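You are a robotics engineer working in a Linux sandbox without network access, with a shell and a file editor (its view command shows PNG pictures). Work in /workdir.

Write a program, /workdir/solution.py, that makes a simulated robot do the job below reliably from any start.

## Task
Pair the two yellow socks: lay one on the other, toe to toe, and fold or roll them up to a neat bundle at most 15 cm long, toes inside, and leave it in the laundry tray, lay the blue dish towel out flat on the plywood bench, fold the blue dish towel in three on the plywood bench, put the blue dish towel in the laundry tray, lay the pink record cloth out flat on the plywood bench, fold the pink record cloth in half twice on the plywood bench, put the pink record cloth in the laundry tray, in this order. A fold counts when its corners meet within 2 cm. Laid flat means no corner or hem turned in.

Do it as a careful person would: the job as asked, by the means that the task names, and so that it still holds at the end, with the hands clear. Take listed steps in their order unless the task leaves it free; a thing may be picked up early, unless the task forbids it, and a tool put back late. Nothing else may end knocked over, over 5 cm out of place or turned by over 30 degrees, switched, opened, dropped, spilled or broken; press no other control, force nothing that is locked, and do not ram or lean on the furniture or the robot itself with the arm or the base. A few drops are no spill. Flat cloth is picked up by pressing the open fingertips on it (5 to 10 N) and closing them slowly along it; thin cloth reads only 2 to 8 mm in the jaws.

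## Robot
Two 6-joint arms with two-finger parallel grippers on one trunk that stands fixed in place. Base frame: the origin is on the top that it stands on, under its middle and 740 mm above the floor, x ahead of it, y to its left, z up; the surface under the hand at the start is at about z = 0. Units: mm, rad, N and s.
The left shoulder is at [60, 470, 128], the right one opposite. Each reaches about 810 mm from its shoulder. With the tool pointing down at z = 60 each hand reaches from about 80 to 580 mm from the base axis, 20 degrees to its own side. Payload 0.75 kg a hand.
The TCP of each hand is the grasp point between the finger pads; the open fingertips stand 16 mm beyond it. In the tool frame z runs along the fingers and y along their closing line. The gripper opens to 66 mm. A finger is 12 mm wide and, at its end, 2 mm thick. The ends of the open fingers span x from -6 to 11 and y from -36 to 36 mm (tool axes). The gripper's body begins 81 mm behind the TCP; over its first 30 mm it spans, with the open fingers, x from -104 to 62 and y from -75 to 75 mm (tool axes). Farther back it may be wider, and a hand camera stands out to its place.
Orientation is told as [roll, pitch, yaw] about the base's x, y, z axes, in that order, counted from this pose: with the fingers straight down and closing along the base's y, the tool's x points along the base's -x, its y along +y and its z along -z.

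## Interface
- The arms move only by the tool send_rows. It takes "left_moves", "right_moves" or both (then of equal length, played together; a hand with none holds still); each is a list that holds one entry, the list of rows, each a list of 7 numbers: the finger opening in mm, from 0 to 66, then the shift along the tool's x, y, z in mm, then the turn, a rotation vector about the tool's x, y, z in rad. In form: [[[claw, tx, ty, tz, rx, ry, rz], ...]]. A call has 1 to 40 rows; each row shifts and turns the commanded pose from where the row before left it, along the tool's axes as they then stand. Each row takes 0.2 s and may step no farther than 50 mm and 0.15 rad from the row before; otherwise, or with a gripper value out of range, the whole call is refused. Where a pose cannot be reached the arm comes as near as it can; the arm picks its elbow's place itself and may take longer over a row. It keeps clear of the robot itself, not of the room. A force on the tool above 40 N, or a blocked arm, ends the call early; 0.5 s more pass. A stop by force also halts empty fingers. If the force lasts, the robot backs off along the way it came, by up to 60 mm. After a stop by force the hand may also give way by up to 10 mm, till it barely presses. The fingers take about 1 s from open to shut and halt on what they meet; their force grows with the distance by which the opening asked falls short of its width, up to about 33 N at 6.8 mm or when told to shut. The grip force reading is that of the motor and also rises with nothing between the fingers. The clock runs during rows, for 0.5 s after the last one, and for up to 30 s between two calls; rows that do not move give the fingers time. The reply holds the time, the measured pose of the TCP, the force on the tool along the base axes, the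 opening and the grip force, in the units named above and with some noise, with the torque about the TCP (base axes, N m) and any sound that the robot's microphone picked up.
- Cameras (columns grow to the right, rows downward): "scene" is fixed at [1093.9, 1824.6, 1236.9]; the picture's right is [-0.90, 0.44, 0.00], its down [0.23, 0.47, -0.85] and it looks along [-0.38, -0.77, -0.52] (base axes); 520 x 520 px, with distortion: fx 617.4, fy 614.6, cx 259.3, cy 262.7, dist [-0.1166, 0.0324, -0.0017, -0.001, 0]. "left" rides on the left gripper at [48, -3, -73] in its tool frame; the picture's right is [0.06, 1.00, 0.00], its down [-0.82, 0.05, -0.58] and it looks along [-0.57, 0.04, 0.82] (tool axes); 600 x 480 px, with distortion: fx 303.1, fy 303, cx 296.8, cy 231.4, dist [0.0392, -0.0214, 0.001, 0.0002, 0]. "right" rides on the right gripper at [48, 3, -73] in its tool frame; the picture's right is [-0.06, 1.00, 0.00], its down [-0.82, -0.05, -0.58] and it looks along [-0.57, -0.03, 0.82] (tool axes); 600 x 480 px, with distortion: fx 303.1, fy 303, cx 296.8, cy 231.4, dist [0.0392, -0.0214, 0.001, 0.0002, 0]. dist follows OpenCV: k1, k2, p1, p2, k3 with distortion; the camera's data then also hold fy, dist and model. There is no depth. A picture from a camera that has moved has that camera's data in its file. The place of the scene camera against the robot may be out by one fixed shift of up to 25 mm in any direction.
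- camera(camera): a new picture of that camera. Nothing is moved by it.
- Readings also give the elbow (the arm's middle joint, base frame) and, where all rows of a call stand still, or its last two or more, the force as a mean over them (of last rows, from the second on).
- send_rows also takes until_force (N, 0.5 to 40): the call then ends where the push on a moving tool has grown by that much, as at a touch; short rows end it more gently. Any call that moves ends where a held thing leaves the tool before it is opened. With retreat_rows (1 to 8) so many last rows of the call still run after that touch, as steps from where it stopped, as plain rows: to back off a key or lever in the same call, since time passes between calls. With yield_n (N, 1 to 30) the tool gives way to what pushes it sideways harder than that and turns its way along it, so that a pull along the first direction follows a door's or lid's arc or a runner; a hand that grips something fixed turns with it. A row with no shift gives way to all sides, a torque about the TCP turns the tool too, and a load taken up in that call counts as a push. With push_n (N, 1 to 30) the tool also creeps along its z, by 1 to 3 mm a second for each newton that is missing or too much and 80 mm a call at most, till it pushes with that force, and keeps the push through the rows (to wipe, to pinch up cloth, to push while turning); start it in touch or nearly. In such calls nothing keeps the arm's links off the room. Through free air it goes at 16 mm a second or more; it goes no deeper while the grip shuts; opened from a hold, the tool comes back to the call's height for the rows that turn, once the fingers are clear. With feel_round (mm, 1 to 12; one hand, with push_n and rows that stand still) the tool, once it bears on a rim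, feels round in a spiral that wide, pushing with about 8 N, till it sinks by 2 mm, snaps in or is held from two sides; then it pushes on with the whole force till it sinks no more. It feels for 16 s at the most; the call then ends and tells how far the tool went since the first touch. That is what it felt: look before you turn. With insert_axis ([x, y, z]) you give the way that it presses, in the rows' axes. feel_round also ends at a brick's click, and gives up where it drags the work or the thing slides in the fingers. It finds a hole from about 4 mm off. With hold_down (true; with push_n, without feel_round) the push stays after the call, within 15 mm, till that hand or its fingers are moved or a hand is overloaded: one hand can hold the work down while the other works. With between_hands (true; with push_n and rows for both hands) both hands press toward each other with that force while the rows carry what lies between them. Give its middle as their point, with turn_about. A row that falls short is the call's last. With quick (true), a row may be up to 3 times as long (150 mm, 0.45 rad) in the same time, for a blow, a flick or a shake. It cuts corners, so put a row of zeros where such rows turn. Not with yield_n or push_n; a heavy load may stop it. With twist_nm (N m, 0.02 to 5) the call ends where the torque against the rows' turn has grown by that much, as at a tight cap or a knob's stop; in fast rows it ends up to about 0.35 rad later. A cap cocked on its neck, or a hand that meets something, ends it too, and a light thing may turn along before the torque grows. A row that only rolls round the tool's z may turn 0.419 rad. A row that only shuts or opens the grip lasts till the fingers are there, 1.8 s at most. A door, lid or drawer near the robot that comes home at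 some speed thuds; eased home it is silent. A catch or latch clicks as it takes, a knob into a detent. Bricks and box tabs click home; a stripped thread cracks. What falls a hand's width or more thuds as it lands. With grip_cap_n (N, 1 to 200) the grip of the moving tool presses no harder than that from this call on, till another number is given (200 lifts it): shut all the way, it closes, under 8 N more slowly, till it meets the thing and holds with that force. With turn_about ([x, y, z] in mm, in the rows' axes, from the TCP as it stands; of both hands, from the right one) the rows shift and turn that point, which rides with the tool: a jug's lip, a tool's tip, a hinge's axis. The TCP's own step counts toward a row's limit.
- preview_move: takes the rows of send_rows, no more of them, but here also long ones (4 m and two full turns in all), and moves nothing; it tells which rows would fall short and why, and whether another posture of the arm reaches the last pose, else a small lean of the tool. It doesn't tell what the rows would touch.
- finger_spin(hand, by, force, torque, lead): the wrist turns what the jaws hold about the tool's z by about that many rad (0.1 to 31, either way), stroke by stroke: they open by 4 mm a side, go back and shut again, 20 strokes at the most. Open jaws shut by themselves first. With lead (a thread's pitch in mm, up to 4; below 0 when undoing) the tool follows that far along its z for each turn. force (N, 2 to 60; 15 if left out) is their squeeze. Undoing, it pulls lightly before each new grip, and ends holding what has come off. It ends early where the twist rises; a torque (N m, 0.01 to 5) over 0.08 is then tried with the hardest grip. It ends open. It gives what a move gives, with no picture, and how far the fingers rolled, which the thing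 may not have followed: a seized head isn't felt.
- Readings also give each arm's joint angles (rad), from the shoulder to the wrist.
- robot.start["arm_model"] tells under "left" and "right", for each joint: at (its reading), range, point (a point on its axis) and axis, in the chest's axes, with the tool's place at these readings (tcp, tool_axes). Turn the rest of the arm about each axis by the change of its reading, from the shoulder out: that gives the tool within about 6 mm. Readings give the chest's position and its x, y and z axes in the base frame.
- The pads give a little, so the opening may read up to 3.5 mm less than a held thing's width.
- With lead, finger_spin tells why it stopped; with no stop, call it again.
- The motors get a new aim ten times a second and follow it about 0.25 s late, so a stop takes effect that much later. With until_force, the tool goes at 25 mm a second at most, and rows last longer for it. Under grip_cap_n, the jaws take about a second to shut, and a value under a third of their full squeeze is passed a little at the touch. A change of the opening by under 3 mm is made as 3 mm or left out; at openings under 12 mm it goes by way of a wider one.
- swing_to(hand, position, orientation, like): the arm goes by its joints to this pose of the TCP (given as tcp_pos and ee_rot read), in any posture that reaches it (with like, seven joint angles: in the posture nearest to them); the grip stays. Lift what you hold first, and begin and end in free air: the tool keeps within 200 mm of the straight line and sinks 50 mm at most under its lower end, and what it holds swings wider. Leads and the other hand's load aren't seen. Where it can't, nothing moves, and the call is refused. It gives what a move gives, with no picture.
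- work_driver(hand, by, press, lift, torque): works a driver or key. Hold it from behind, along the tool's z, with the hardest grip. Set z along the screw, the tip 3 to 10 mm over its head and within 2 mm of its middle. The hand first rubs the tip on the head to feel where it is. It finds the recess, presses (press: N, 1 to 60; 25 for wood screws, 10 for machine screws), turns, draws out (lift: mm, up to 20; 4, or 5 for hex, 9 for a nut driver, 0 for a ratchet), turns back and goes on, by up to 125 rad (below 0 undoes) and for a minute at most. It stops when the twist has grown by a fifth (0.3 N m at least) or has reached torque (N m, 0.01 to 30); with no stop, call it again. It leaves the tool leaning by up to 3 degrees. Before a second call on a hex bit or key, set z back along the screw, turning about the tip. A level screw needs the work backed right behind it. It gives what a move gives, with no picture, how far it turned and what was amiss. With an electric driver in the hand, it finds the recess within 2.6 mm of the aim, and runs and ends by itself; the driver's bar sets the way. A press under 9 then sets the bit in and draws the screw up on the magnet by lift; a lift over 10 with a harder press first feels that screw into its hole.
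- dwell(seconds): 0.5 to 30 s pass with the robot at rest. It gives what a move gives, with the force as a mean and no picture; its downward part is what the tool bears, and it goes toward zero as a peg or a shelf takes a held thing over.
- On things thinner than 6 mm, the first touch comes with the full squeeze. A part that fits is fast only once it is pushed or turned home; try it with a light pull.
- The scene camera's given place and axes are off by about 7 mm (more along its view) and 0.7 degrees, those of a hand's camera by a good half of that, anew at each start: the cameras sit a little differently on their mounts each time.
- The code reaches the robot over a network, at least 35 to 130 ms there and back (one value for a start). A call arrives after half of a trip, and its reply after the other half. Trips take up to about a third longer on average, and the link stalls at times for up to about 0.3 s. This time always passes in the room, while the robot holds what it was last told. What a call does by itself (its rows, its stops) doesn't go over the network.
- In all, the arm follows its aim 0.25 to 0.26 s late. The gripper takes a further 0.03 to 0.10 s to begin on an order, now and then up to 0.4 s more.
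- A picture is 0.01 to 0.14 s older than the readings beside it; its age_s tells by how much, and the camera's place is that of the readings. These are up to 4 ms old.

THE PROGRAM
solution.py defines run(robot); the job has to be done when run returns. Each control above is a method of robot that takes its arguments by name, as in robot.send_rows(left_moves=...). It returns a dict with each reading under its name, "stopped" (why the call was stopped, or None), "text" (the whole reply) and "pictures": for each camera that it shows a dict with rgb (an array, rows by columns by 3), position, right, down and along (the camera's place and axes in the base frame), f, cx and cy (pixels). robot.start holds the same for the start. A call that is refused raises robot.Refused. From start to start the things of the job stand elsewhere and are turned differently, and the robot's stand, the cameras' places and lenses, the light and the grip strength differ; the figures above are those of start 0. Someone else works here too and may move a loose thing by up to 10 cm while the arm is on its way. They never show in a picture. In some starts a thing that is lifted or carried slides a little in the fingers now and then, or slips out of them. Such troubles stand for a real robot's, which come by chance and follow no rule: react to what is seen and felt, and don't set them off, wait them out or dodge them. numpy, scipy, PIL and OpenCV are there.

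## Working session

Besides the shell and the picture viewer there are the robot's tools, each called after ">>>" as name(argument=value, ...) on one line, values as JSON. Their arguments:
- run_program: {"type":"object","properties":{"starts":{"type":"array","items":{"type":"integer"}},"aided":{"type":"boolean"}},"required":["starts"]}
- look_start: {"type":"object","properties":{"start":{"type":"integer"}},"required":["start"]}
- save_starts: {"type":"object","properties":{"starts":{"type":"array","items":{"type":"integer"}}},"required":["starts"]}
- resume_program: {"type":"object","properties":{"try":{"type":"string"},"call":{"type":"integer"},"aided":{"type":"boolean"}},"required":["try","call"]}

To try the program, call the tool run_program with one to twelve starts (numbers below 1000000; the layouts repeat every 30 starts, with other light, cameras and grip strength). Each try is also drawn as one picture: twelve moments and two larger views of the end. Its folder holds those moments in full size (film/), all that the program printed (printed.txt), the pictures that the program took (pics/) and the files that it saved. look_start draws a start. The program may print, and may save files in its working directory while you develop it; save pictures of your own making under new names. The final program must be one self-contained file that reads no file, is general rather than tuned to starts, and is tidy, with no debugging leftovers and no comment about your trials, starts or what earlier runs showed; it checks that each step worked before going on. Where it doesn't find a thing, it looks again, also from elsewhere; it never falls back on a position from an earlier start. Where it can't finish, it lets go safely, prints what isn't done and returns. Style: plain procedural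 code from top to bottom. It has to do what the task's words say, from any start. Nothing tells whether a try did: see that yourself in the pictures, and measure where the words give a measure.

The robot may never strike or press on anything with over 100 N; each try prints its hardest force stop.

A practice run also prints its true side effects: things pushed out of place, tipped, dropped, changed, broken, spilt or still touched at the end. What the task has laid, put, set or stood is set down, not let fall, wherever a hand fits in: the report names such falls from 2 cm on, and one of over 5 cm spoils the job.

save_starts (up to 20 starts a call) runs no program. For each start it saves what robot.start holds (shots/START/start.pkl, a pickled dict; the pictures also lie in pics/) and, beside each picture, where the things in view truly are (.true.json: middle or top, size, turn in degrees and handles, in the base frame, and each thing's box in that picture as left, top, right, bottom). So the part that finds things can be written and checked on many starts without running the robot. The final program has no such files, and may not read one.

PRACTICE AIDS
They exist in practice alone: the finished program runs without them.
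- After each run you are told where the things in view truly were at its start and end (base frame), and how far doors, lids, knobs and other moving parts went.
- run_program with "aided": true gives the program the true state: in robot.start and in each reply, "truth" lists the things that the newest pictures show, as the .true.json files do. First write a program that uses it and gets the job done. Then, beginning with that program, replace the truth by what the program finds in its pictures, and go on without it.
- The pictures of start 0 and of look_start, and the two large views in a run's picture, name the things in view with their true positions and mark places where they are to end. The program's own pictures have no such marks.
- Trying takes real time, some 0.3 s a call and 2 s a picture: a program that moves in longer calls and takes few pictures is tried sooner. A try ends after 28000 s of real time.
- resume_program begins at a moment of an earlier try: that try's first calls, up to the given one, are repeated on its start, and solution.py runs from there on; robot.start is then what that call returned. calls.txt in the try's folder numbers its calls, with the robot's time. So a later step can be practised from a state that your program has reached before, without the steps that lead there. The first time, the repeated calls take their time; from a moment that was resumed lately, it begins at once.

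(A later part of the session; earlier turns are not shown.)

View /workdir/pics/v.png

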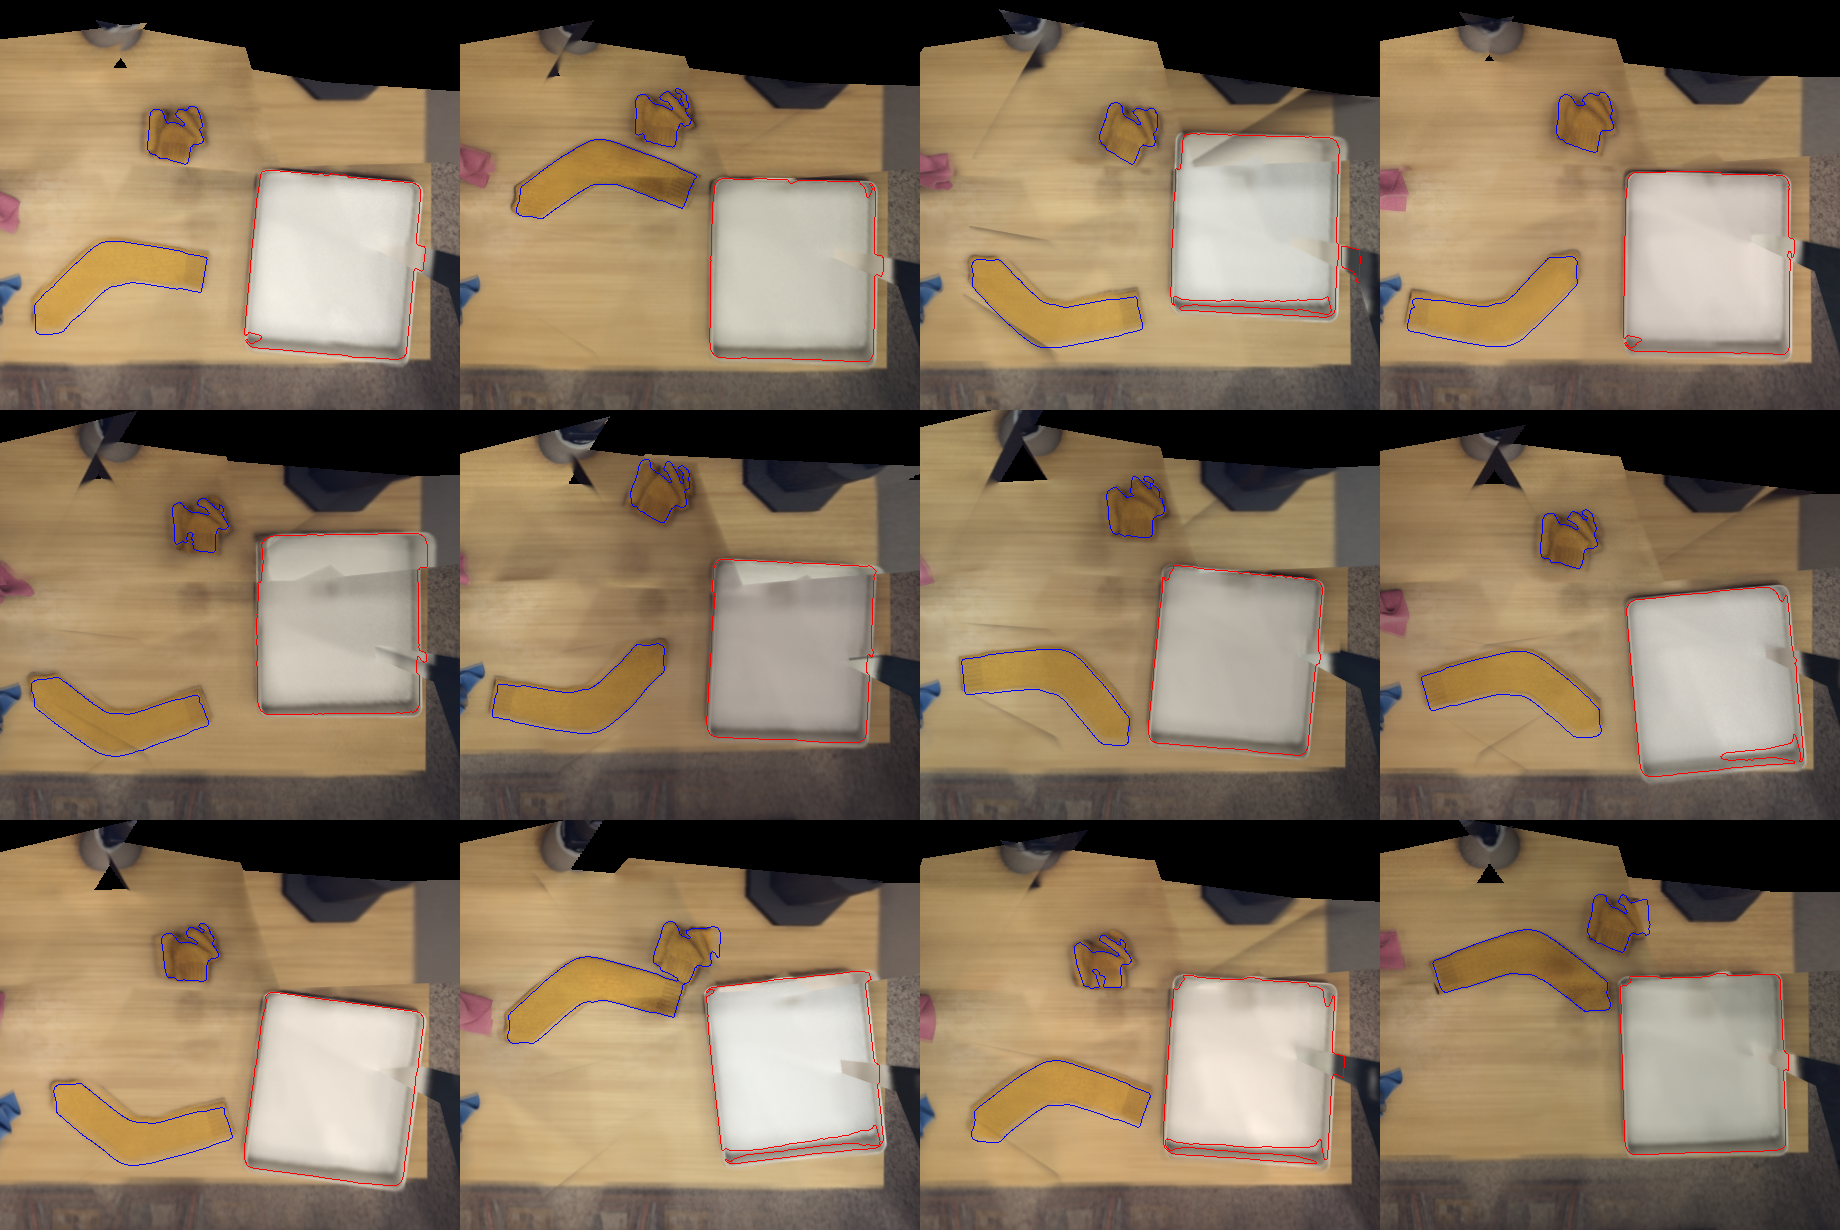

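```bash
cd /workdir; ls; ls dev; wc -l dev/*.py; cat dev/a_arm.py
```

```text
dev
pics
runs
shots
show0.py
show1.py
solution.py
start0
a_arm.py
b_cam.py
ba.py
ba1.pkl
ba10.pkl
ba3.pkl
ba5.pkl
ba7.pkl
ba9.pkl
base0.py
base1.py
build.py
c_hand.py
cal2.py
d_see.py
dry.py
mont.py
mos.py
off.py
ov.py
ov2.py
ref.json
ref1.pkl
ref10.pkl
ref3.pkl
ref5.pkl
ref7.pkl
ref9.pkl
tips.py
views.py
x1.py
x2.py
x3.py
x4.py
x_common.py
z_dev.py
  233 dev/a_arm.py
  138 dev/b_cam.py
   94 dev/ba.py
   37 dev/base0.py
   98 dev/base1.py
    7 dev/build.py
  157 dev/c_hand.py
   68 dev/cal2.py
  112 dev/d_see.py
   45 dev/dry.py
   11 dev/mont.py
   25 dev/mos.py
   27 dev/off.py
   26 dev/ov.py
    9 dev/ov2.py
   23 dev/tips.py
   22 dev/views.py
   29 dev/x1.py
   39 dev/x2.py
  104 dev/x3.py
  151 dev/x4.py
   23 dev/x_common.py
   31 dev/z_dev.py
 1509 total
import numpy as np
import cv2
from scipy import ndimage
from scipy.spatial.transform import Rotation

# ---------------------------------------------------------------- the arms

HANDS = ('left', 'right')
SIDE = {'left': 1.0, 'right': -1.0}
UPPER_ARM, ELBOW_BEND, FOREARM, HAND = 305.94, 0.1974, 300.0, 199.7
DOWN = np.diag([-1.0, 1.0, -1.0])
TIP = np.array([3.0, 0.0, 16.0])
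OPEN = 66.0

S = {}


class GiveUp(Exception):
    """A step cannot be finished."""


def vec(*values):
    return np.array(values, float)


def norm(v):
    return float(np.linalg.norm(v))


def unit(v):
    return np.asarray(v, float) / (norm(v) + 1e-9)


def heading(angle):
    return vec(np.cos(angle), np.sin(angle))


def angle_of(v):
    return float(np.arctan2(v[1], v[0]))


def across(v):
    return vec(-v[1], v[0])


def cross(a, b):
    return a[..., 0] * b[..., 1] - a[..., 1] * b[..., 0]


def wrap(angle):
    return (angle + np.pi) % (2 * np.pi) - np.pi


def rot_z(a):
    c, s = np.cos(a), np.sin(a)
    return np.array([[c, -s, 0], [s, c, 0], [0, 0, 1.0]])


def rot_y(a):
    c, s = np.cos(a), np.sin(a)
    return np.array([[c, 0, s], [0, 1.0, 0], [-s, 0, c]])


def rot_vec(v):
    return cv2.Rodrigues(np.asarray(v, float))[0]


def forward(hand, q):
    """Place and axes of the TCP for six joint angles."""
    turn = rot_z(q[0])
    fore = turn @ rot_y(q[1] + q[2])
    axes = fore @ rot_z(q[3]) @ rot_y(q[4]) @ rot_z(q[5])
    upper = (turn @ rot_y(q[1] + ELBOW_BEND))[:, 2]
    return S['shoulder'][hand] + UPPER_ARM * upper + FOREARM * fore[:, 2] + HAND * axes[:, 2], axes


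def inverse(hand, tcp, axes):
    """Joint angles for a TCP pose, or None where the wrist is out of reach."""
    w = tcp - HAND * axes[:, 2] - S['shoulder'][hand]
    d = norm(w)
    if not 100 < d < UPPER_ARM + FOREARM - 2:
        return None
    turn, slope = np.arctan2(w[1], w[0]), np.arctan2(np.hypot(w[0], w[1]), w[2])
    lift = slope - np.arccos((UPPER_ARM ** 2 + d * d - FOREARM ** 2) / (2 * UPPER_ARM * d)) - ELBOW_BEND
    fore = slope + np.arccos((FOREARM ** 2 + d * d - UPPER_ARM ** 2) / (2 * FOREARM * d))
    m = (rot_z(turn) @ rot_y(fore)).T @ axes
    return vec(turn, lift, fore - lift, np.arctan2(m[1, 2], m[0, 2]),
               np.arccos(np.clip(m[2, 2], -1, 1)), np.arctan2(m[2, 1], -m[2, 0]))


def joint_readings(hand):
    q = np.array(S['last'][hand + '_joint angles'], float)[[0, 1, 3, 4, 5, 6]]
    q[[0, 3, 5]] *= -SIDE[hand]
    return q


def read_pose(hand):
    last = S['last']
    return vec(*last[hand + '_tcp_pos']), Rotation.from_euler('xyz', last[hand + '_ee_rot']).as_matrix() @ DOWN


# A pose is [x, y, z, yaw, lean x, lean y]: where the fingertips are, which way the hand's camera
# faces, and how far (rad) the fingers tilt from straight down toward +x and +y.

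def pose(xy, z, yaw, lean=(0, 0)):
    return vec(xy[0], xy[1], z, yaw, lean[0], lean[1])


def raised(p, z):
    return pose(p, z, p[3], p[4:])


def frame_of(p):
    axes = rot_vec([p[5], -p[4], 0]) @ rot_z(p[3]) @ DOWN
    return p[:3] - axes @ TIP, axes


def pose_of(hand, tcp, axes):
    z = axes[:, 2]
    lean = unit(z[:2]) * np.arccos(np.clip(-z[2], -1, 1))
    level = rot_vec([lean[1], -lean[0], 0]).T @ axes
    tip = tcp + axes @ TIP
    out = bearing(hand, tip)
    return pose(tip, tip[2], out + wrap(angle_of(-level[:, 0]) - out), lean)


def bearing(hand, xy):
    """The direction from a hand's shoulder to a place."""
    return angle_of(np.asarray(xy[:2]) - S['shoulder'][hand][:2])


def distance(hand, xy):
    return norm(np.asarray(xy[:2]) - S['shoulder'][hand][:2])


def motor_angles(hand, p):
    """What the motors must read for the fingertips to be truly at a pose; None if they cannot."""
    q = inverse(hand, *frame_of(p))
    if q is None:
        return None
    q = q - S['error'][hand][:6]
    fits = -1.7 < q[1] < 1.2 and 0.45 < q[2] < 3.0 and abs(q[3]) < 1.6 and 0.15 < q[4] < 2.16 and abs(q[5]) < 3.02
    return q if fits else None


def within_reach(hand, p, way=None, most=1.5):
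    """The pose with as little further lean (along `way`, else outward) as brings it in reach, or None."""
    way = heading(bearing(hand, p)) if way is None else way
    for extra in np.arange(0, most, 0.03):
        trial = p + np.r_[0, 0, 0, 0, way * extra]
        if motor_angles(hand, trial) is not None:
            return trial
    return None


def where(hand):
    """The true pose of the fingertips, from the motors and the calibration."""
    return pose_of(hand, *forward(hand, joint_readings(hand) + S['error'][hand][:6]))


def motor_frame(hand, p):
    """What the TCP must read for the fingertips to be at a pose, leaning more if need be."""
    near = within_reach(hand, p)
    if near is None:
        raise GiveUp('the %s hand cannot reach %s' % (hand, np.round(p[:3])))
    return forward(hand, motor_angles(hand, near))


def step_between(a, b):
    return np.r_[a[1].T @ (b[0] - a[0]), cv2.Rodrigues(a[1].T @ b[1])[0].ravel()]


def split(a, b, parts):
    """The step from one frame to another, as so many rows."""
    turn = step_between(a, b)[3:] / parts
    frames = [(a[0] + (b[0] - a[0]) * k / parts, a[1] @ rot_vec(turn * k)) for k in range(parts + 1)]
    return [step_between(u, v) for u, v in zip(frames, frames[1:])]


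def move(*legs, **options):
    """Plays legs one after the other; returns False if the robot stopped on the way.

    A leg is a dict: under a hand's name its next pose, 'grip' the openings by hand,
    'speed' in mm/s and 'rows' the least number of rows.
    """
    hands = [h for h in HANDS if any(h in leg or h in leg.get('grip', {}) for leg in legs)]
    if any(leg.get('speed', 0) > 245 for leg in legs):
        options['quick'] = True
    longest, widest = (148, 0.44) if 'quick' in options else (49, 0.147)
    rows = {h: [] for h in hands}
    aim, sent, grip = dict(S['aim']), dict(S['sent']), dict(S['grip'])
    for leg in legs:
        goal = {h: leg.get(h, aim[h]) for h in hands}
        opening = {h: leg.get('grip', {}).get(h, grip[h]) for h in hands}
        way = max(norm(goal[h][:3] - aim[h][:3]) for h in hands)
        turn = max(norm(goal[h][3:] - aim[h][3:]) for h in hands)
        count = int(max(leg.get('rows', 1), np.ceil(way / (0.2 * leg.get('speed', 230))), np.ceil(1.1 * turn / widest)))
        for share in np.arange(1, count + 1) / count:
            frame = {h: motor_frame(h, aim[h] + share * (goal[h] - aim[h])) if h in leg else sent[h] for h in hands}
            steps = [step_between(sent[h], frame[h]) for h in hands]
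            parts = 1 + int(max(max(norm(s[:3]) / longest, norm(s[3:]) / widest) for s in steps))
            for h in hands:
                width = grip[h] + share * (opening[h] - grip[h])
                rows[h] += [np.round(np.r_[width, s], 6).tolist() for s in split(sent[h], frame[h], parts)]
                sent[h] = frame[h]
        aim.update(goal)
        grip.update(opening)
    for first in range(0, len(rows[hands[0]]), 40):
        S['last'] = S['robot'].send_rows(**{h + '_moves': [rows[h][first:first + 40]] for h in hands}, **options)
        trace_move(hands, sent, len(rows[hands[0]]))  #DEV
        if S['last']['stopped'] or 'out of reach' in S['last']['text']:
            for h in hands:
                take_stock(h)
            return False
    S['aim'], S['sent'], S['grip'] = aim, sent, grip
    return True


def take_stock(hand):
    """Starts the bookkeeping of commands anew from the readings."""
    S['aim'][hand], S['sent'][hand] = where(hand), read_pose(hand)
    opening = S['last'][hand + '_opening']
    S['grip'][hand] = 0.0 if S['last'][hand + '_gripper_force'] > 10 else float(np.clip(opening, 0, OPEN))


def begin(robot):
    S.clear()
    S.update(robot=robot, last=robot.start, aim={}, sent={}, grip={}, floor={h: 2.0 for h in HANDS}, error={h: np.zeros(12) for h in HANDS})
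    chest = vec(*robot.start['chest position'])
    S['shoulder'] = {h: chest + robot.start['arm_model'][h]['point'][1] for h in HANDS}
    for hand in HANDS:
        take_stock(hand)
```

```bash
cd /workdir; cat dev/b_cam.py dev/d_see.py
```

```text
# ---------------------------------------------------------------- the hand cameras

FINGER_CORNERS = np.array([[8.1, -33.5, 16], [8.1, 33.5, 16]])
FINGER_OUTLINES = [[[0, 212], [200, 150], [212, 210], [100, 480], [0, 480]],
                   [[600, 212], [380, 150], [368, 210], [465, 480], [600, 480]]]


def snap(hand):
    """A picture from a hand, with the joint angles and the camera's mount."""
    data = S['robot'].camera(camera=hand)
    trace_snap(hand, data)  #DEV
    data = data['pictures'][hand]
    tcp, axes = read_pose(hand)
    return dict(hand=hand, rgb=np.array(data['rgb']), q=inverse(hand, tcp, axes),
                lens=np.array([[data['f'], 0, data['cx']], [0, data['fy'], data['cy']], [0, 0, 1]]),
                dist=np.array(data['dist'], float), seat=axes.T @ (vec(*data['position']) - tcp),
                facing=axes.T @ np.array([data['right'], data['down'], data['along']], float).T)


def camera_pose(pic, error=None):
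    """True place and axes of a picture's camera. The error: six joint offsets, mount shift, mount turn."""
    error = S['error'][pic['hand']] if error is None else error
    tcp, axes = forward(pic['hand'], pic['q'] + error[:6])
    return tcp + axes @ (pic['seat'] + error[6:9]), axes @ rot_vec(error[9:]) @ pic['facing']


def rays(pic, pixels):
    flat = cv2.undistortPoints(np.asarray(pixels, float).reshape(-1, 1, 2), pic['lens'], pic['dist'])[:, 0]
    flat = np.c_[flat, np.ones(len(flat))]
    return flat / np.linalg.norm(flat, axis=1)[:, None]


def project(pic, points):
    """Pixels of points in the base frame; far outside the picture for points that are not in view."""
    place, axes = camera_pose(pic)
    local = (np.asarray(points, np.float32) - place.astype(np.float32)) @ axes.astype(np.float32)
    depth = np.maximum(local[..., 2], 1)
    x, y = local[..., 0] / depth, local[..., 1] / depth
    k1, k2, p1, p2, k3 = (float(v) for v in pic['dist'])
    r = np.minimum(x * x + y * y, 2.5)
    gain = 1 + r * (k1 + r * (k2 + r * k3))
    u = (x * gain + 2 * p1 * x * y + p2 * (r + 2 * x * x)) * float(pic['lens'][0, 0]) + float(pic['lens'][0, 2])
    v = (y * gain + 2 * p2 * x * y + p1 * (r + 2 * y * y)) * float(pic['lens'][1, 1]) + float(pic['lens'][1, 2])
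    return np.where(r < 2.5, u, -99).astype(np.float32), np.where(r < 2.5, v, -99).astype(np.float32)


def find_fingers(pics):
    """The corners of the open fingertips, and the pixels that the fingers leave free."""
    grey = np.sort([cv2.GaussianBlur(cv2.cvtColor(p['rgb'], cv2.COLOR_RGB2GRAY), (0, 0), 0.7) for p in pics], 0)[-2]
    free = np.full(grey.shape, 255, np.uint8)
    corners = []
    for sign, left, outline in ((1, 140, FINGER_OUTLINES[0]), (-1, 350, FINGER_OUTLINES[1])):
        window = grey[140:240, left:left + 100]
        y, x = np.nonzero(window < cv2.threshold(window, 0, 255, cv2.THRESH_OTSU)[0])
        best = np.argsort(sign * x - 1.5 * y)[-3:]
        corners.append([x[best].mean() + left, y[best].mean() + 140])
        cv2.fillPoly(free, [np.array(outline)], 0)
    return np.array(corners), free


def matched_rays(pics):
    """Pairs of rays to the same feature, for every two pictures."""
    sift = cv2.SIFT_create(1000, contrastThreshold=0.02)
    found = []
    for pic in pics:
        grey = (255 * (cv2.cvtColor(pic['rgb'], cv2.COLOR_RGB2GRAY) / 255) ** 0.6).astype(np.uint8)
        keys, marks = sift.detectAndCompute(cv2.GaussianBlur(grey, (0, 0), 0.6), S['free'][pic['hand']])
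        found.append((rays(pic, [k.pt for k in keys]), np.sqrt(marks / marks.sum(1)[:, None])) if len(keys) > 9 else None)
    pairs = []
    for i, a in enumerate(found):
        for j, b in enumerate(found[:i]):
            if a is None or b is None:
                continue
            likeness = a[1] @ b[1].T
            best = likeness.argmax(1)
            top = 1 - np.partition(likeness, -2, axis=1)[:, -2:]
            good = np.nonzero((top[:, 1] < 0.6 * top[:, 0]) & (likeness.argmax(0)[best] == np.arange(len(best))))[0]
            if len(good) >= 5:
                good = good[::1 + len(good) // 50]
                pairs.append((i, j, a[0][good], b[0][best[good]]))
    return pairs


def calibrate(pics):
    """Finds the joint offsets and camera mounts under which the pictures agree with each other."""
    corners = {}
    S['free'] = {}
    for hand in HANDS:
        corners[hand], S['free'][hand] = find_fingers([p for p in pics if p['hand'] == hand])
    pairs = matched_rays(pics)
    spread = np.r_[np.tile([0.01, 0.005, 0.005, 0.035, 0.03, 0.045] + [4] * 3 + [0.005] * 3, 2), [0.004] * 6 * len(pics)]
    x = np.zeros(len(spread))
    for sweep in range(12):
        scale = max(0.7, 12 * 0.65 ** sweep)
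        normal, slope = np.diag(1 / spread ** 2), x / spread ** 2
        cameras, chains = [], []
        for i, pic in enumerate(pics):
            first, own = 12 * HANDS.index(pic['hand']), slice(24 + 6 * i, 30 + 6 * i)
            error = x[first:first + 12] + np.r_[x[own], np.zeros(6)]
            place, axes = camera_pose(pic, error)
            chain = np.zeros((6, len(x)))
            for k, nudge in enumerate(np.eye(12) * 1e-5):
                moved, turned = camera_pose(pic, error + nudge)
                chain[:, first + k] = np.r_[moved - place, (turned @ axes.T)[[2, 0, 1], [1, 2, 0]]] / 1e-5
            chain[:, own] = chain[:, first:first + 6]
            cameras.append((place, axes))
            chains.append(chain)
        for i, j, a, b in pairs:
            a, b, base = a @ cameras[i][1].T, b @ cameras[j][1].T, cameras[j][0] - cameras[i][0]
            way = unit(base)
            na, nb = np.cross(way, a), np.cross(b, way)
            size = np.sqrt((na * na + nb * nb).sum(1) + 1e-9)[:, None] / pics[i]['lens'][0, 0]
            skew = np.cross(a, b) / size
            miss = skew @ way
            shift = (skew - miss[:, None] * way) / norm(base)
            part = np.c_[-shift, np.cross(a, nb) / size, shift, np.cross(b, na) / size]
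            weight = 1 / (scale * (1 + (miss / scale) ** 2)) ** 2
            chain = np.vstack([chains[i], chains[j]])
            normal += chain.T @ (part.T @ (part * weight[:, None])) @ chain
            slope += chain.T @ (part.T @ (weight * miss))
        for n, hand in enumerate(HANDS):
            pic, mount = next(p for p in pics if p['hand'] == hand), slice(12 * n + 6, 12 * n + 12)
            miss = finger_miss(pic, corners[hand], x[mount])
            part = np.array([finger_miss(pic, corners[hand], x[mount] + d) - miss for d in np.eye(6) * 1e-5]).T / 1e-5
            normal[mount, mount] += part.T @ part
            slope[mount] += part.T @ miss
        x -= np.linalg.solve(normal, slope)
    for n, hand in enumerate(HANDS):
        S['error'][hand] = x[12 * n:12 * n + 12]
        S['aim'][hand] = where(hand)


def finger_miss(pic, corners, mount):
    seen = rays(pic, corners)
    due = (FINGER_CORNERS - pic['seat'] - mount[:3]) @ rot_vec(mount[3:]) @ pic['facing']
    return (due[:, :2] / due[:, 2:] - seen[:, :2] / seen[:, 2:]).ravel() * 200


# ---------------------------------------------------------------- seeing things on the bench

CELL = 2.0
ORIGIN = vec(-40, -600)
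GRID = np.stack(np.meshgrid(np.arange(410) * CELL + ORIGIN[0], np.arange(650) * CELL + ORIGIN[1], indexing='ij'), -1)


def cell_of(xy):
    index = np.round((np.asarray(xy)[..., :2] - ORIGIN) / CELL).astype(int)
    return np.clip(index[..., 0], 0, GRID.shape[0] - 1), np.clip(index[..., 1], 0, GRID.shape[1] - 1)


def warped(pic, height):
    """A picture as seen from above on a level plane, and how well each cell is seen."""
    u, v = project(pic, np.dstack([GRID, np.full(GRID.shape[:2], height)]))
    rgb = cv2.remap(cv2.GaussianBlur(pic['rgb'].astype(np.float32), (0, 0), 0.7), u, v, cv2.INTER_LINEAR) + 2
    room = cv2.distanceTransform(np.pad(S['free'][pic['hand']][1:-1, 1:-1], 1), cv2.DIST_L2, 3)
    place = camera_pose(pic)[0]
    far = ((GRID - place[:2]) ** 2).sum(-1) + (place[2] - height) ** 2
    return rgb, np.minimum(cv2.remap(room, u, v, cv2.INTER_LINEAR) / 25, 1) ** 2 * (300 * place[2] / far) ** 4


def learn_wood(pics):
    """The tint of the bench in each camera; all colours are judged against it."""
    S['wood'] = {}
    middle = (np.abs(GRID - [350, -50]) < [200, 280]).all(-1)
    for hand in HANDS:
        views = [warped(p, 0) for p in pics if p['hand'] == hand]
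        rgb = np.concatenate([view[middle & (weight > 0)] for view, weight in views])
        S['wood'][hand] = np.median(np.log(rgb[:, ::2] / rgb[:, 1:2]), 0)


def likeness(rgb, hand, colour):
    """Above zero where the colour is seen."""
    red, blue = np.moveaxis(np.log(rgb[..., ::2] / rgb[..., 1:2]) - S['wood'][hand], -1, 0)
    if colour == 'yellow':
        score = np.minimum(-blue - 0.23, 0.45 - np.abs(red - 0.1))
    elif colour == 'blue':
        score = np.minimum(-red - 0.33, blue - 0.2)
    elif colour == 'pink':
        score = np.minimum(red + 0.6 * blue - 0.28, np.minimum(red, blue - 0.05))
    else:
        wood = np.r_[rgb[..., 1][(np.abs(red) < 0.06) & (np.abs(blue) < 0.08) & (rgb[..., 1] > 40)], 130]
        bright = np.log(rgb[..., 1] / np.median(wood))
        score = np.minimum(np.minimum(0.17 - np.abs(blue - 0.3), 0.16 - np.abs(red + 0.16)), bright + 0.2)
    return np.clip(score, -0.15, 0.15)


def top_view(pics, colour, height):
    """Where on the bench the pictures show a colour, and where they show anything."""
    for pic in pics:
        if (colour, height) not in pic:
            rgb, weight = warped(pic, height)
            seen = weight > 0
            rgb, score = rgb[seen], np.zeros_like(weight)
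            score[seen] = likeness(rgb, pic['hand'], colour)
            bright = rgb.max(-1)
            weight[seen] *= (bright > 62) | ((bright > 28) & (score[seen] > 0.1))
            pic[colour, height] = weight * score, weight
    total, sure = np.sum([pic[colour, height] for pic in pics], 0)
    known = sure > 1e-5
    score = cv2.GaussianBlur(np.where(known, total / (sure + 1e-12), -0.05), (0, 0), 0.8)
    return ndimage.binary_fill_holes(ndimage.binary_opening(score > 0, iterations=1)), known


def shape_of(mask, known):
    """The outline of a patch, counterclockwise with a point every 2 mm, and which of it is truly seen."""
    line = max(cv2.findContours(mask.astype(np.uint8), cv2.RETR_EXTERNAL, cv2.CHAIN_APPROX_NONE)[0], key=len)[:, 0, ::-1]
    line = ndimage.gaussian_filter1d(line * CELL + ORIGIN, 1.0, axis=0, mode='wrap')
    if cross(line, np.roll(line, -1, 0)).sum() < 0:
        line = line[::-1]
    closed = np.vstack([line, line[:1]])
    run = np.r_[0, np.cumsum(np.linalg.norm(np.diff(closed, axis=0), axis=1))]
    line = np.stack([np.interp(np.arange(0, run[-1], 2.0), run, closed[:, k]) for k in (0, 1)], 1)
    hidden = ndimage.binary_dilation(ndimage.binary_opening(~known & ~mask, iterations=2), iterations=4)
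    return dict(mask=mask, known=known, line=line, seen=~hidden[cell_of(line)],
                area=mask.sum() * CELL ** 2, centre=GRID[mask].mean(0))


def patches(pics, colour, height=2.0, least=1500):
    """The patches of a colour on the bench, the largest first."""
    mask, known = top_view(pics, colour, height)
    labels, count = ndimage.label(mask)
    sizes = np.bincount(labels.ravel(), minlength=count + 1)[1:] * CELL ** 2
    return [shape_of(labels == k + 1, known) for k in np.argsort(-sizes) if sizes[k] >= least]


def line_through(points):
    """The middle and direction (first point toward last) of a line fit, and the largest miss."""
    middle = points.mean(0)
    way = np.linalg.svd(points - middle, full_matrices=False)[2][0]
    way = way * np.sign(way @ (points[-1] - points[0]))
    return middle, way, float(np.abs(cross(points - middle, way)).max())


def corners_of(shape):
    """The points where an outline turns sharply; the lower its flaw, the more one is like a cloth's corner."""
    line, count = shape['line'], len(shape['line'])
    before, after = line - np.roll(line, 12, 0), np.roll(line, -12, 0) - line
    turn = np.arctan2(cross(before, after), (before * after).sum(1))
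    found = []
    for i in np.nonzero((turn > 0.7) & (turn == ndimage.maximum_filter1d(turn, 25, mode='wrap')))[0]:
        if not shape['seen'][(i + np.arange(-6, 7)) % count].all():
            continue
        (a, back, rough_a), (b, ahead, rough_b) = (line_through(line[(i + s * np.arange(4, 21)) % count]) for s in (-1, 1))
        angle = np.arctan2(cross(ahead, back), ahead @ back) % (2 * np.pi)
        meet = a + back * cross(b - a, ahead) / cross(back, ahead) if 0.3 < angle < 2.8 else line[i]
        blunt = np.linalg.norm(line - meet, axis=1).min()
        found.append(dict(at=meet if blunt < 7 else line[i], index=i, hems=(ahead, back), inward=unit(ahead + back), angle=angle,
                          flaw=abs(angle - np.pi / 2) / 0.25 + max(blunt - 3, 0) / 3 + (rough_a + rough_b) / 4))
    return found
```

```bash
cd /workdir; cat dev/c_hand.py dev/z_dev.py dev/x_common.py
```

```text
# ---------------------------------------------------------------- going places and looking

SURVEY = [(0.15, -0.15, 1.45, 0, 1.85, 0.15), (0.2, -0.5, 2.0, 0, 1.2, -0.3), (0.7, 0.1, 1.5, 0, 1.55, 0.6),
          (0.5, 0.1, 0.9, 0, 2.1, -0.8), (0.85, 0.15, 0.65, 0, 2.05, 0), (0.6, 0.35, 0.9, 0, 1.9, 0.9),
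          (0.6, 0.12, 0.92, 0.7, 1.87, 0.98)]
FAST = 480


def other(hand):
    return HANDS[1 - HANDS.index(hand)]


def posture(hand, q):
    """The pose for joint angles of the right arm, mirrored for the left."""
    return pose_of(hand, *forward(hand, np.array(q) * ([-1, 1, 1, -1, 1, -1] if hand == 'left' else 1)))


def survey():
    """Looks over the whole bench from several poses and calibrates on these pictures."""
    pics = []
    for q in SURVEY:
        move({**{h: posture(h, q) for h in HANDS}, 'speed': FAST}, {'rows': 1})
        pics += [snap(h) for h in HANDS]
    calibrate(pics)
    learn_wood(pics)
    keep('survey', pics)  #DEV
    return pics


def stance(hand, xy, yaw, z=0.0, lean=0.0):
    """A pose in reach with the closing line level and as nearly square to `yaw` as can be."""
    out = bearing(hand, xy)
    off = wrap(2 * (yaw - out)) / 2
    for share in np.linspace(1, 0, 11):
        way = heading(out + share * off)
        found = within_reach(hand, pose(xy, z, out + share * off, lean * way), way, 0.75 + 0.25 * (1 - share) - lean)
        if found is not None:
            return found
    raise GiveUp('the %s hand cannot reach %s' % (hand, np.round(xy)))


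def rest(hand):
    return pose((270, SIDE[hand] * 440), 260, -SIDE[hand] * 0.3)


def travel(goals):
    """Takes empty hands up and over to their poses, and the other hand out of the way if it is idle."""
    goals = dict(goals)
    for hand in HANDS:
        if hand not in goals and S['grip'][hand] > 0 and norm(S['aim'][hand][:2] - goals[other(hand)][:2]) < 420:
            goals[hand] = rest(hand)
    up = {h: raised(S['aim'][h], 110) for h in goals if S['aim'][h][2] < 100}
    legs = [{**up, 'speed': 350}] if up else []
    if not move(*legs, {**goals, 'grip': {h: OPEN for h in goals}, 'speed': FAST}, {'rows': 1}):
        raise GiveUp('a hand was stopped on its way')


def look(goals):
    travel(goals)
    pics = [snap(h) for h in goals]
    keep('look', pics)  #DEV
    return pics


def overview(hands=HANDS, middle=(370, 0)):
    return look({h: pose((middle[0], middle[1] + SIDE[h] * 205), 350, -SIDE[h] * np.pi / 2, (0.1, -SIDE[h] * 0.33)) for h in hands})


# ---------------------------------------------------------------- pinching and letting go

def holds(hand):
    return S['grip'][hand] == 0 and S['last'][hand + '_opening'] > 0.4


def carry(*legs):
    """Moves with cloth in the hands; returns False as soon as a hand has lost it."""
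    held = [h for h in HANDS if holds(h)]
    for leg_count in range(len(legs) + 2):
        if move(*legs):
            break
        if not all(holds(h) for h in held):
            return False
        gaps = [sum(norm(leg[h][:3] - S['aim'][h][:3]) for h in HANDS if h in leg) or np.inf for leg in legs]
        legs = legs[int(np.argmin(gaps)):]
    return all(holds(h) for h in held)


def press(targets, above):
    """Sets the fingertips down on their places with a light force."""
    move({**{h: raised(p, above + S['floor'][h]) for h, p in targets.items()}, 'speed': 300})
    aims = {h: p - np.r_[(where(h) - p)[:2] + 3 * heading(bearing(h, p)), 0, 0, 0, 0] for h, p in targets.items()}
    depth = {h: S['floor'][h] - 6 for h in targets}
    for attempt in range(6):
        move({**{h: raised(aims[h], depth[h]) for h in targets}, 'speed': 100}, {'rows': 1})
        light = [h for h in targets if S['last'][h + '_contact_force'][2] < TUNE['force']]
        if not light:
            break
        for h in light:
            depth[h] -= 4
    for h in targets:
        S['floor'][h] = float(np.clip(where(h)[2], -10, 8))


def pinch(targets, opening, top=0):
    """Pinches cloth up at the poses; returns whether every hand has it."""
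    move({**{h: raised(p, top + 60) for h, p in targets.items()}, 'grip': {h: opening for h in targets}, 'speed': FAST})
    press(targets, top + 16)
    info = {h: f"err={(where(h) - targets[h])[:2].round(0)} z={where(h)[2]:.0f} F={S['last'][h + '_contact_force'][2]}" for h in targets}  #DEV
    t = S['last']['time_s']  #DEV
    for attempt in range(3):
        if move({'grip': {h: 0 for h in targets}}, **TUNE['close']):
            break
    for h in targets: info[h] += f" {state(h)} dt={S['last']['time_s'] - t:.1f}"  #DEV
    weak = [h for h in targets if S['last'][h + '_gripper_force'] < 12]
    if weak:
        tighten(weak)
        for h in weak: info[h] += f" T{TUNE['tight']} {state(h)}"  #DEV
    lifted = {h: raised(p, S['floor'][h] + 45) for h, p in targets.items()}
    for attempt in range(2):
        if move({**lifted, 'grip': {h: 0 for h in targets}, 'speed': 100}):
            break
    log('RES pinch', opening, {h: info[h] + ' -> ' + state(h) for h in targets})  #DEV
    return all(holds(h) for h in targets)


def let_go(hands, wipe=None, opening=26):
    """Opens the fingers and draws them off, first along the bench by `wipe` to lay the held end down."""
    legs = [{'grip': {h: opening for h in hands}}]
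    ends = {h: S['aim'][h] + np.r_[wipe[h] if wipe else (0, 0), 0, 0, 0, 0] for h in hands}
    if wipe:
        legs.append({**ends, 'speed': 120})
    legs.append({**{h: raised(ends[h], ends[h][2] + 70) for h in hands}, 'speed': 200})
    for attempt in range(3):
        if move(*legs):
            break


def set_down(goals, gap=7):
    """Brings held cloth the last bit down to its place, making up for the sag of the arms."""
    goals = {h: raised(p, S['floor'][h] + gap) for h, p in goals.items()}
    miss = {h: np.r_[(where(h) - S['aim'][h])[:3], 0, 0, 0] for h in goals}
    return carry({**{h: goals[h] - miss[h] for h in goals}, 'speed': 100})


def tauten(most):
    """Draws the hands apart till the cloth between them is taut; returns their distance."""
    way = np.r_[unit(S['aim']['left'][:2] - S['aim']['right'][:2]), 0, 0, 0, 0]
    least_lag = np.inf
    while True:
        asked, gap = ((a - b) @ way for a, b in ((S['aim']['left'], S['aim']['right']), (where('left'), where('right'))))
        log('    taut', round(asked), round(gap), [S['last'][h + '_contact_force'][1] for h in HANDS])  #DEV
        least_lag = min(least_lag, asked - gap)
        if asked - gap > max(least_lag, 0) + 9 or asked > most:
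            return gap
        if not carry({h: S['aim'][h] + SIDE[h] * 7 * way for h in HANDS}):
            return None

import time, pickle
np.set_printoptions(precision=2, suppress=True, linewidth=200)
D = dict(n=0, t=time.time(), f=open('log.txt', 'w'), pics=[], truth={})
def log(*a):
    print(*a, file=D['f'], flush=True)
KNOWN=('time_s','left_','right_','chest','left joints','right joints')
def trace_move(hands, sent, n):
    r = S['last']; D['n'] += 1
    log(f"[{D['n']}] rows={n} t={r['time_s']} real={time.time()-D['t']:.0f} {r['stopped'] or ''}", *[l for l in r['text'].split('\n') if not l.startswith(KNOWN)],
        *[f"| {h[0]} {where(h)[:3].round(0)} {where(h)[3:]} lag{(read_pose(h)[0]-sent[h][0]).round(0)} Fz={r[h+'_contact_force'][2]} op={r[h+'_opening']}/{r[h+'_gripper_force']}" for h in hands])
    keep_truth(r)
def keep_truth(r):
    for t in r.get('truth') or []:
        D['truth'].setdefault(t['name'], [])
    seen = {}
    for t in r.get('truth') or []: seen.setdefault(t['name'], []).append(t)
    D['truth'].update(seen)
def trace_snap(hand, r):
    D['n'] += 1; keep_truth(r); log(f"[{D['n']}] cam {hand}")
def truth(name, k=0):
    return [v for n, v in D['truth'].items() if name in n][0][k]
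def tlog(name):
    for n, v in D['truth'].items():
        if name in n:
            for t in v: log('    TRUE', n, 'c', t['centre'], 'own', t['own_corners'], 'open', t['lies_open'], 'top', t['top_z'])
def keep(tag, pics):
    D['pics'].append(1)
    with open(f"v{len(D['pics']):03d}_{tag}.pkl", 'wb') as f:
        pickle.dump(dict(pics=[dict(p, rgb=cv2.imencode('.png', p['rgb'])[1]) for p in pics], truth=dict(D['truth']), n=D['n'],
                     S={k: v for k, v in S.items() if k not in ('robot', 'last', 'free')}), f)

import traceback
TUNE = dict(force=7, close={}, tight=0)
def run(robot):
    try: main(robot)
    except Exception: log(traceback.format_exc()); print('crashed, see log')
def setup(robot):
    begin(robot); keep_truth(robot.start)
    return REF[round(float(robot.start['pictures']['scene']['position'][0]), 1)], survey()
def corners(name): return np.array(truth(name)['own_corners'])
def xy(t): return vec(*t[:2])
def state(h): return f"{S['last'][h+'_opening']}/{S['last'][h+'_gripper_force']}"
def tighten(hands):
    TUNE['tight'] = k = (TUNE['tight'] + 1) % 4
    if k == 0: move({'grip': {h: 0 for h in hands}, 'rows': 2})
    if k == 1: move({'grip': {h: 0 for h in hands}}, grip_cap_n=200)
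    if k == 2: move({'grip': {h: max(3.2, S['last'][h + '_opening']) for h in hands}}, {'grip': {h: 0 for h in hands}})
    if k == 3: move({'grip': {h: 0 for h in hands}}, grip_cap_n=28)
def note(tag, name):
    log('RES', tag, 'view', len(D['pics']), *[f"{np.array(t['own_corners']).astype(int).tolist()} open {t['lies_open']} top {t['top_z']}" for n, v in D['truth'].items() if name in n for t in v])
def dump(h, p, goal, z=50):
    travel({h: stance(h, p, bearing(h, p), 110)}); pinch({h: stance(h, p, bearing(h, p))}, 60, 40)
    carry({h: pose(p, 260, S['aim'][h][3]), 'speed': 400}, {h: pose(goal, 300, 0), 'speed': 400}, {h: pose(goal, z, 0), 'speed': 300}); let_go([h], opening=60)
```

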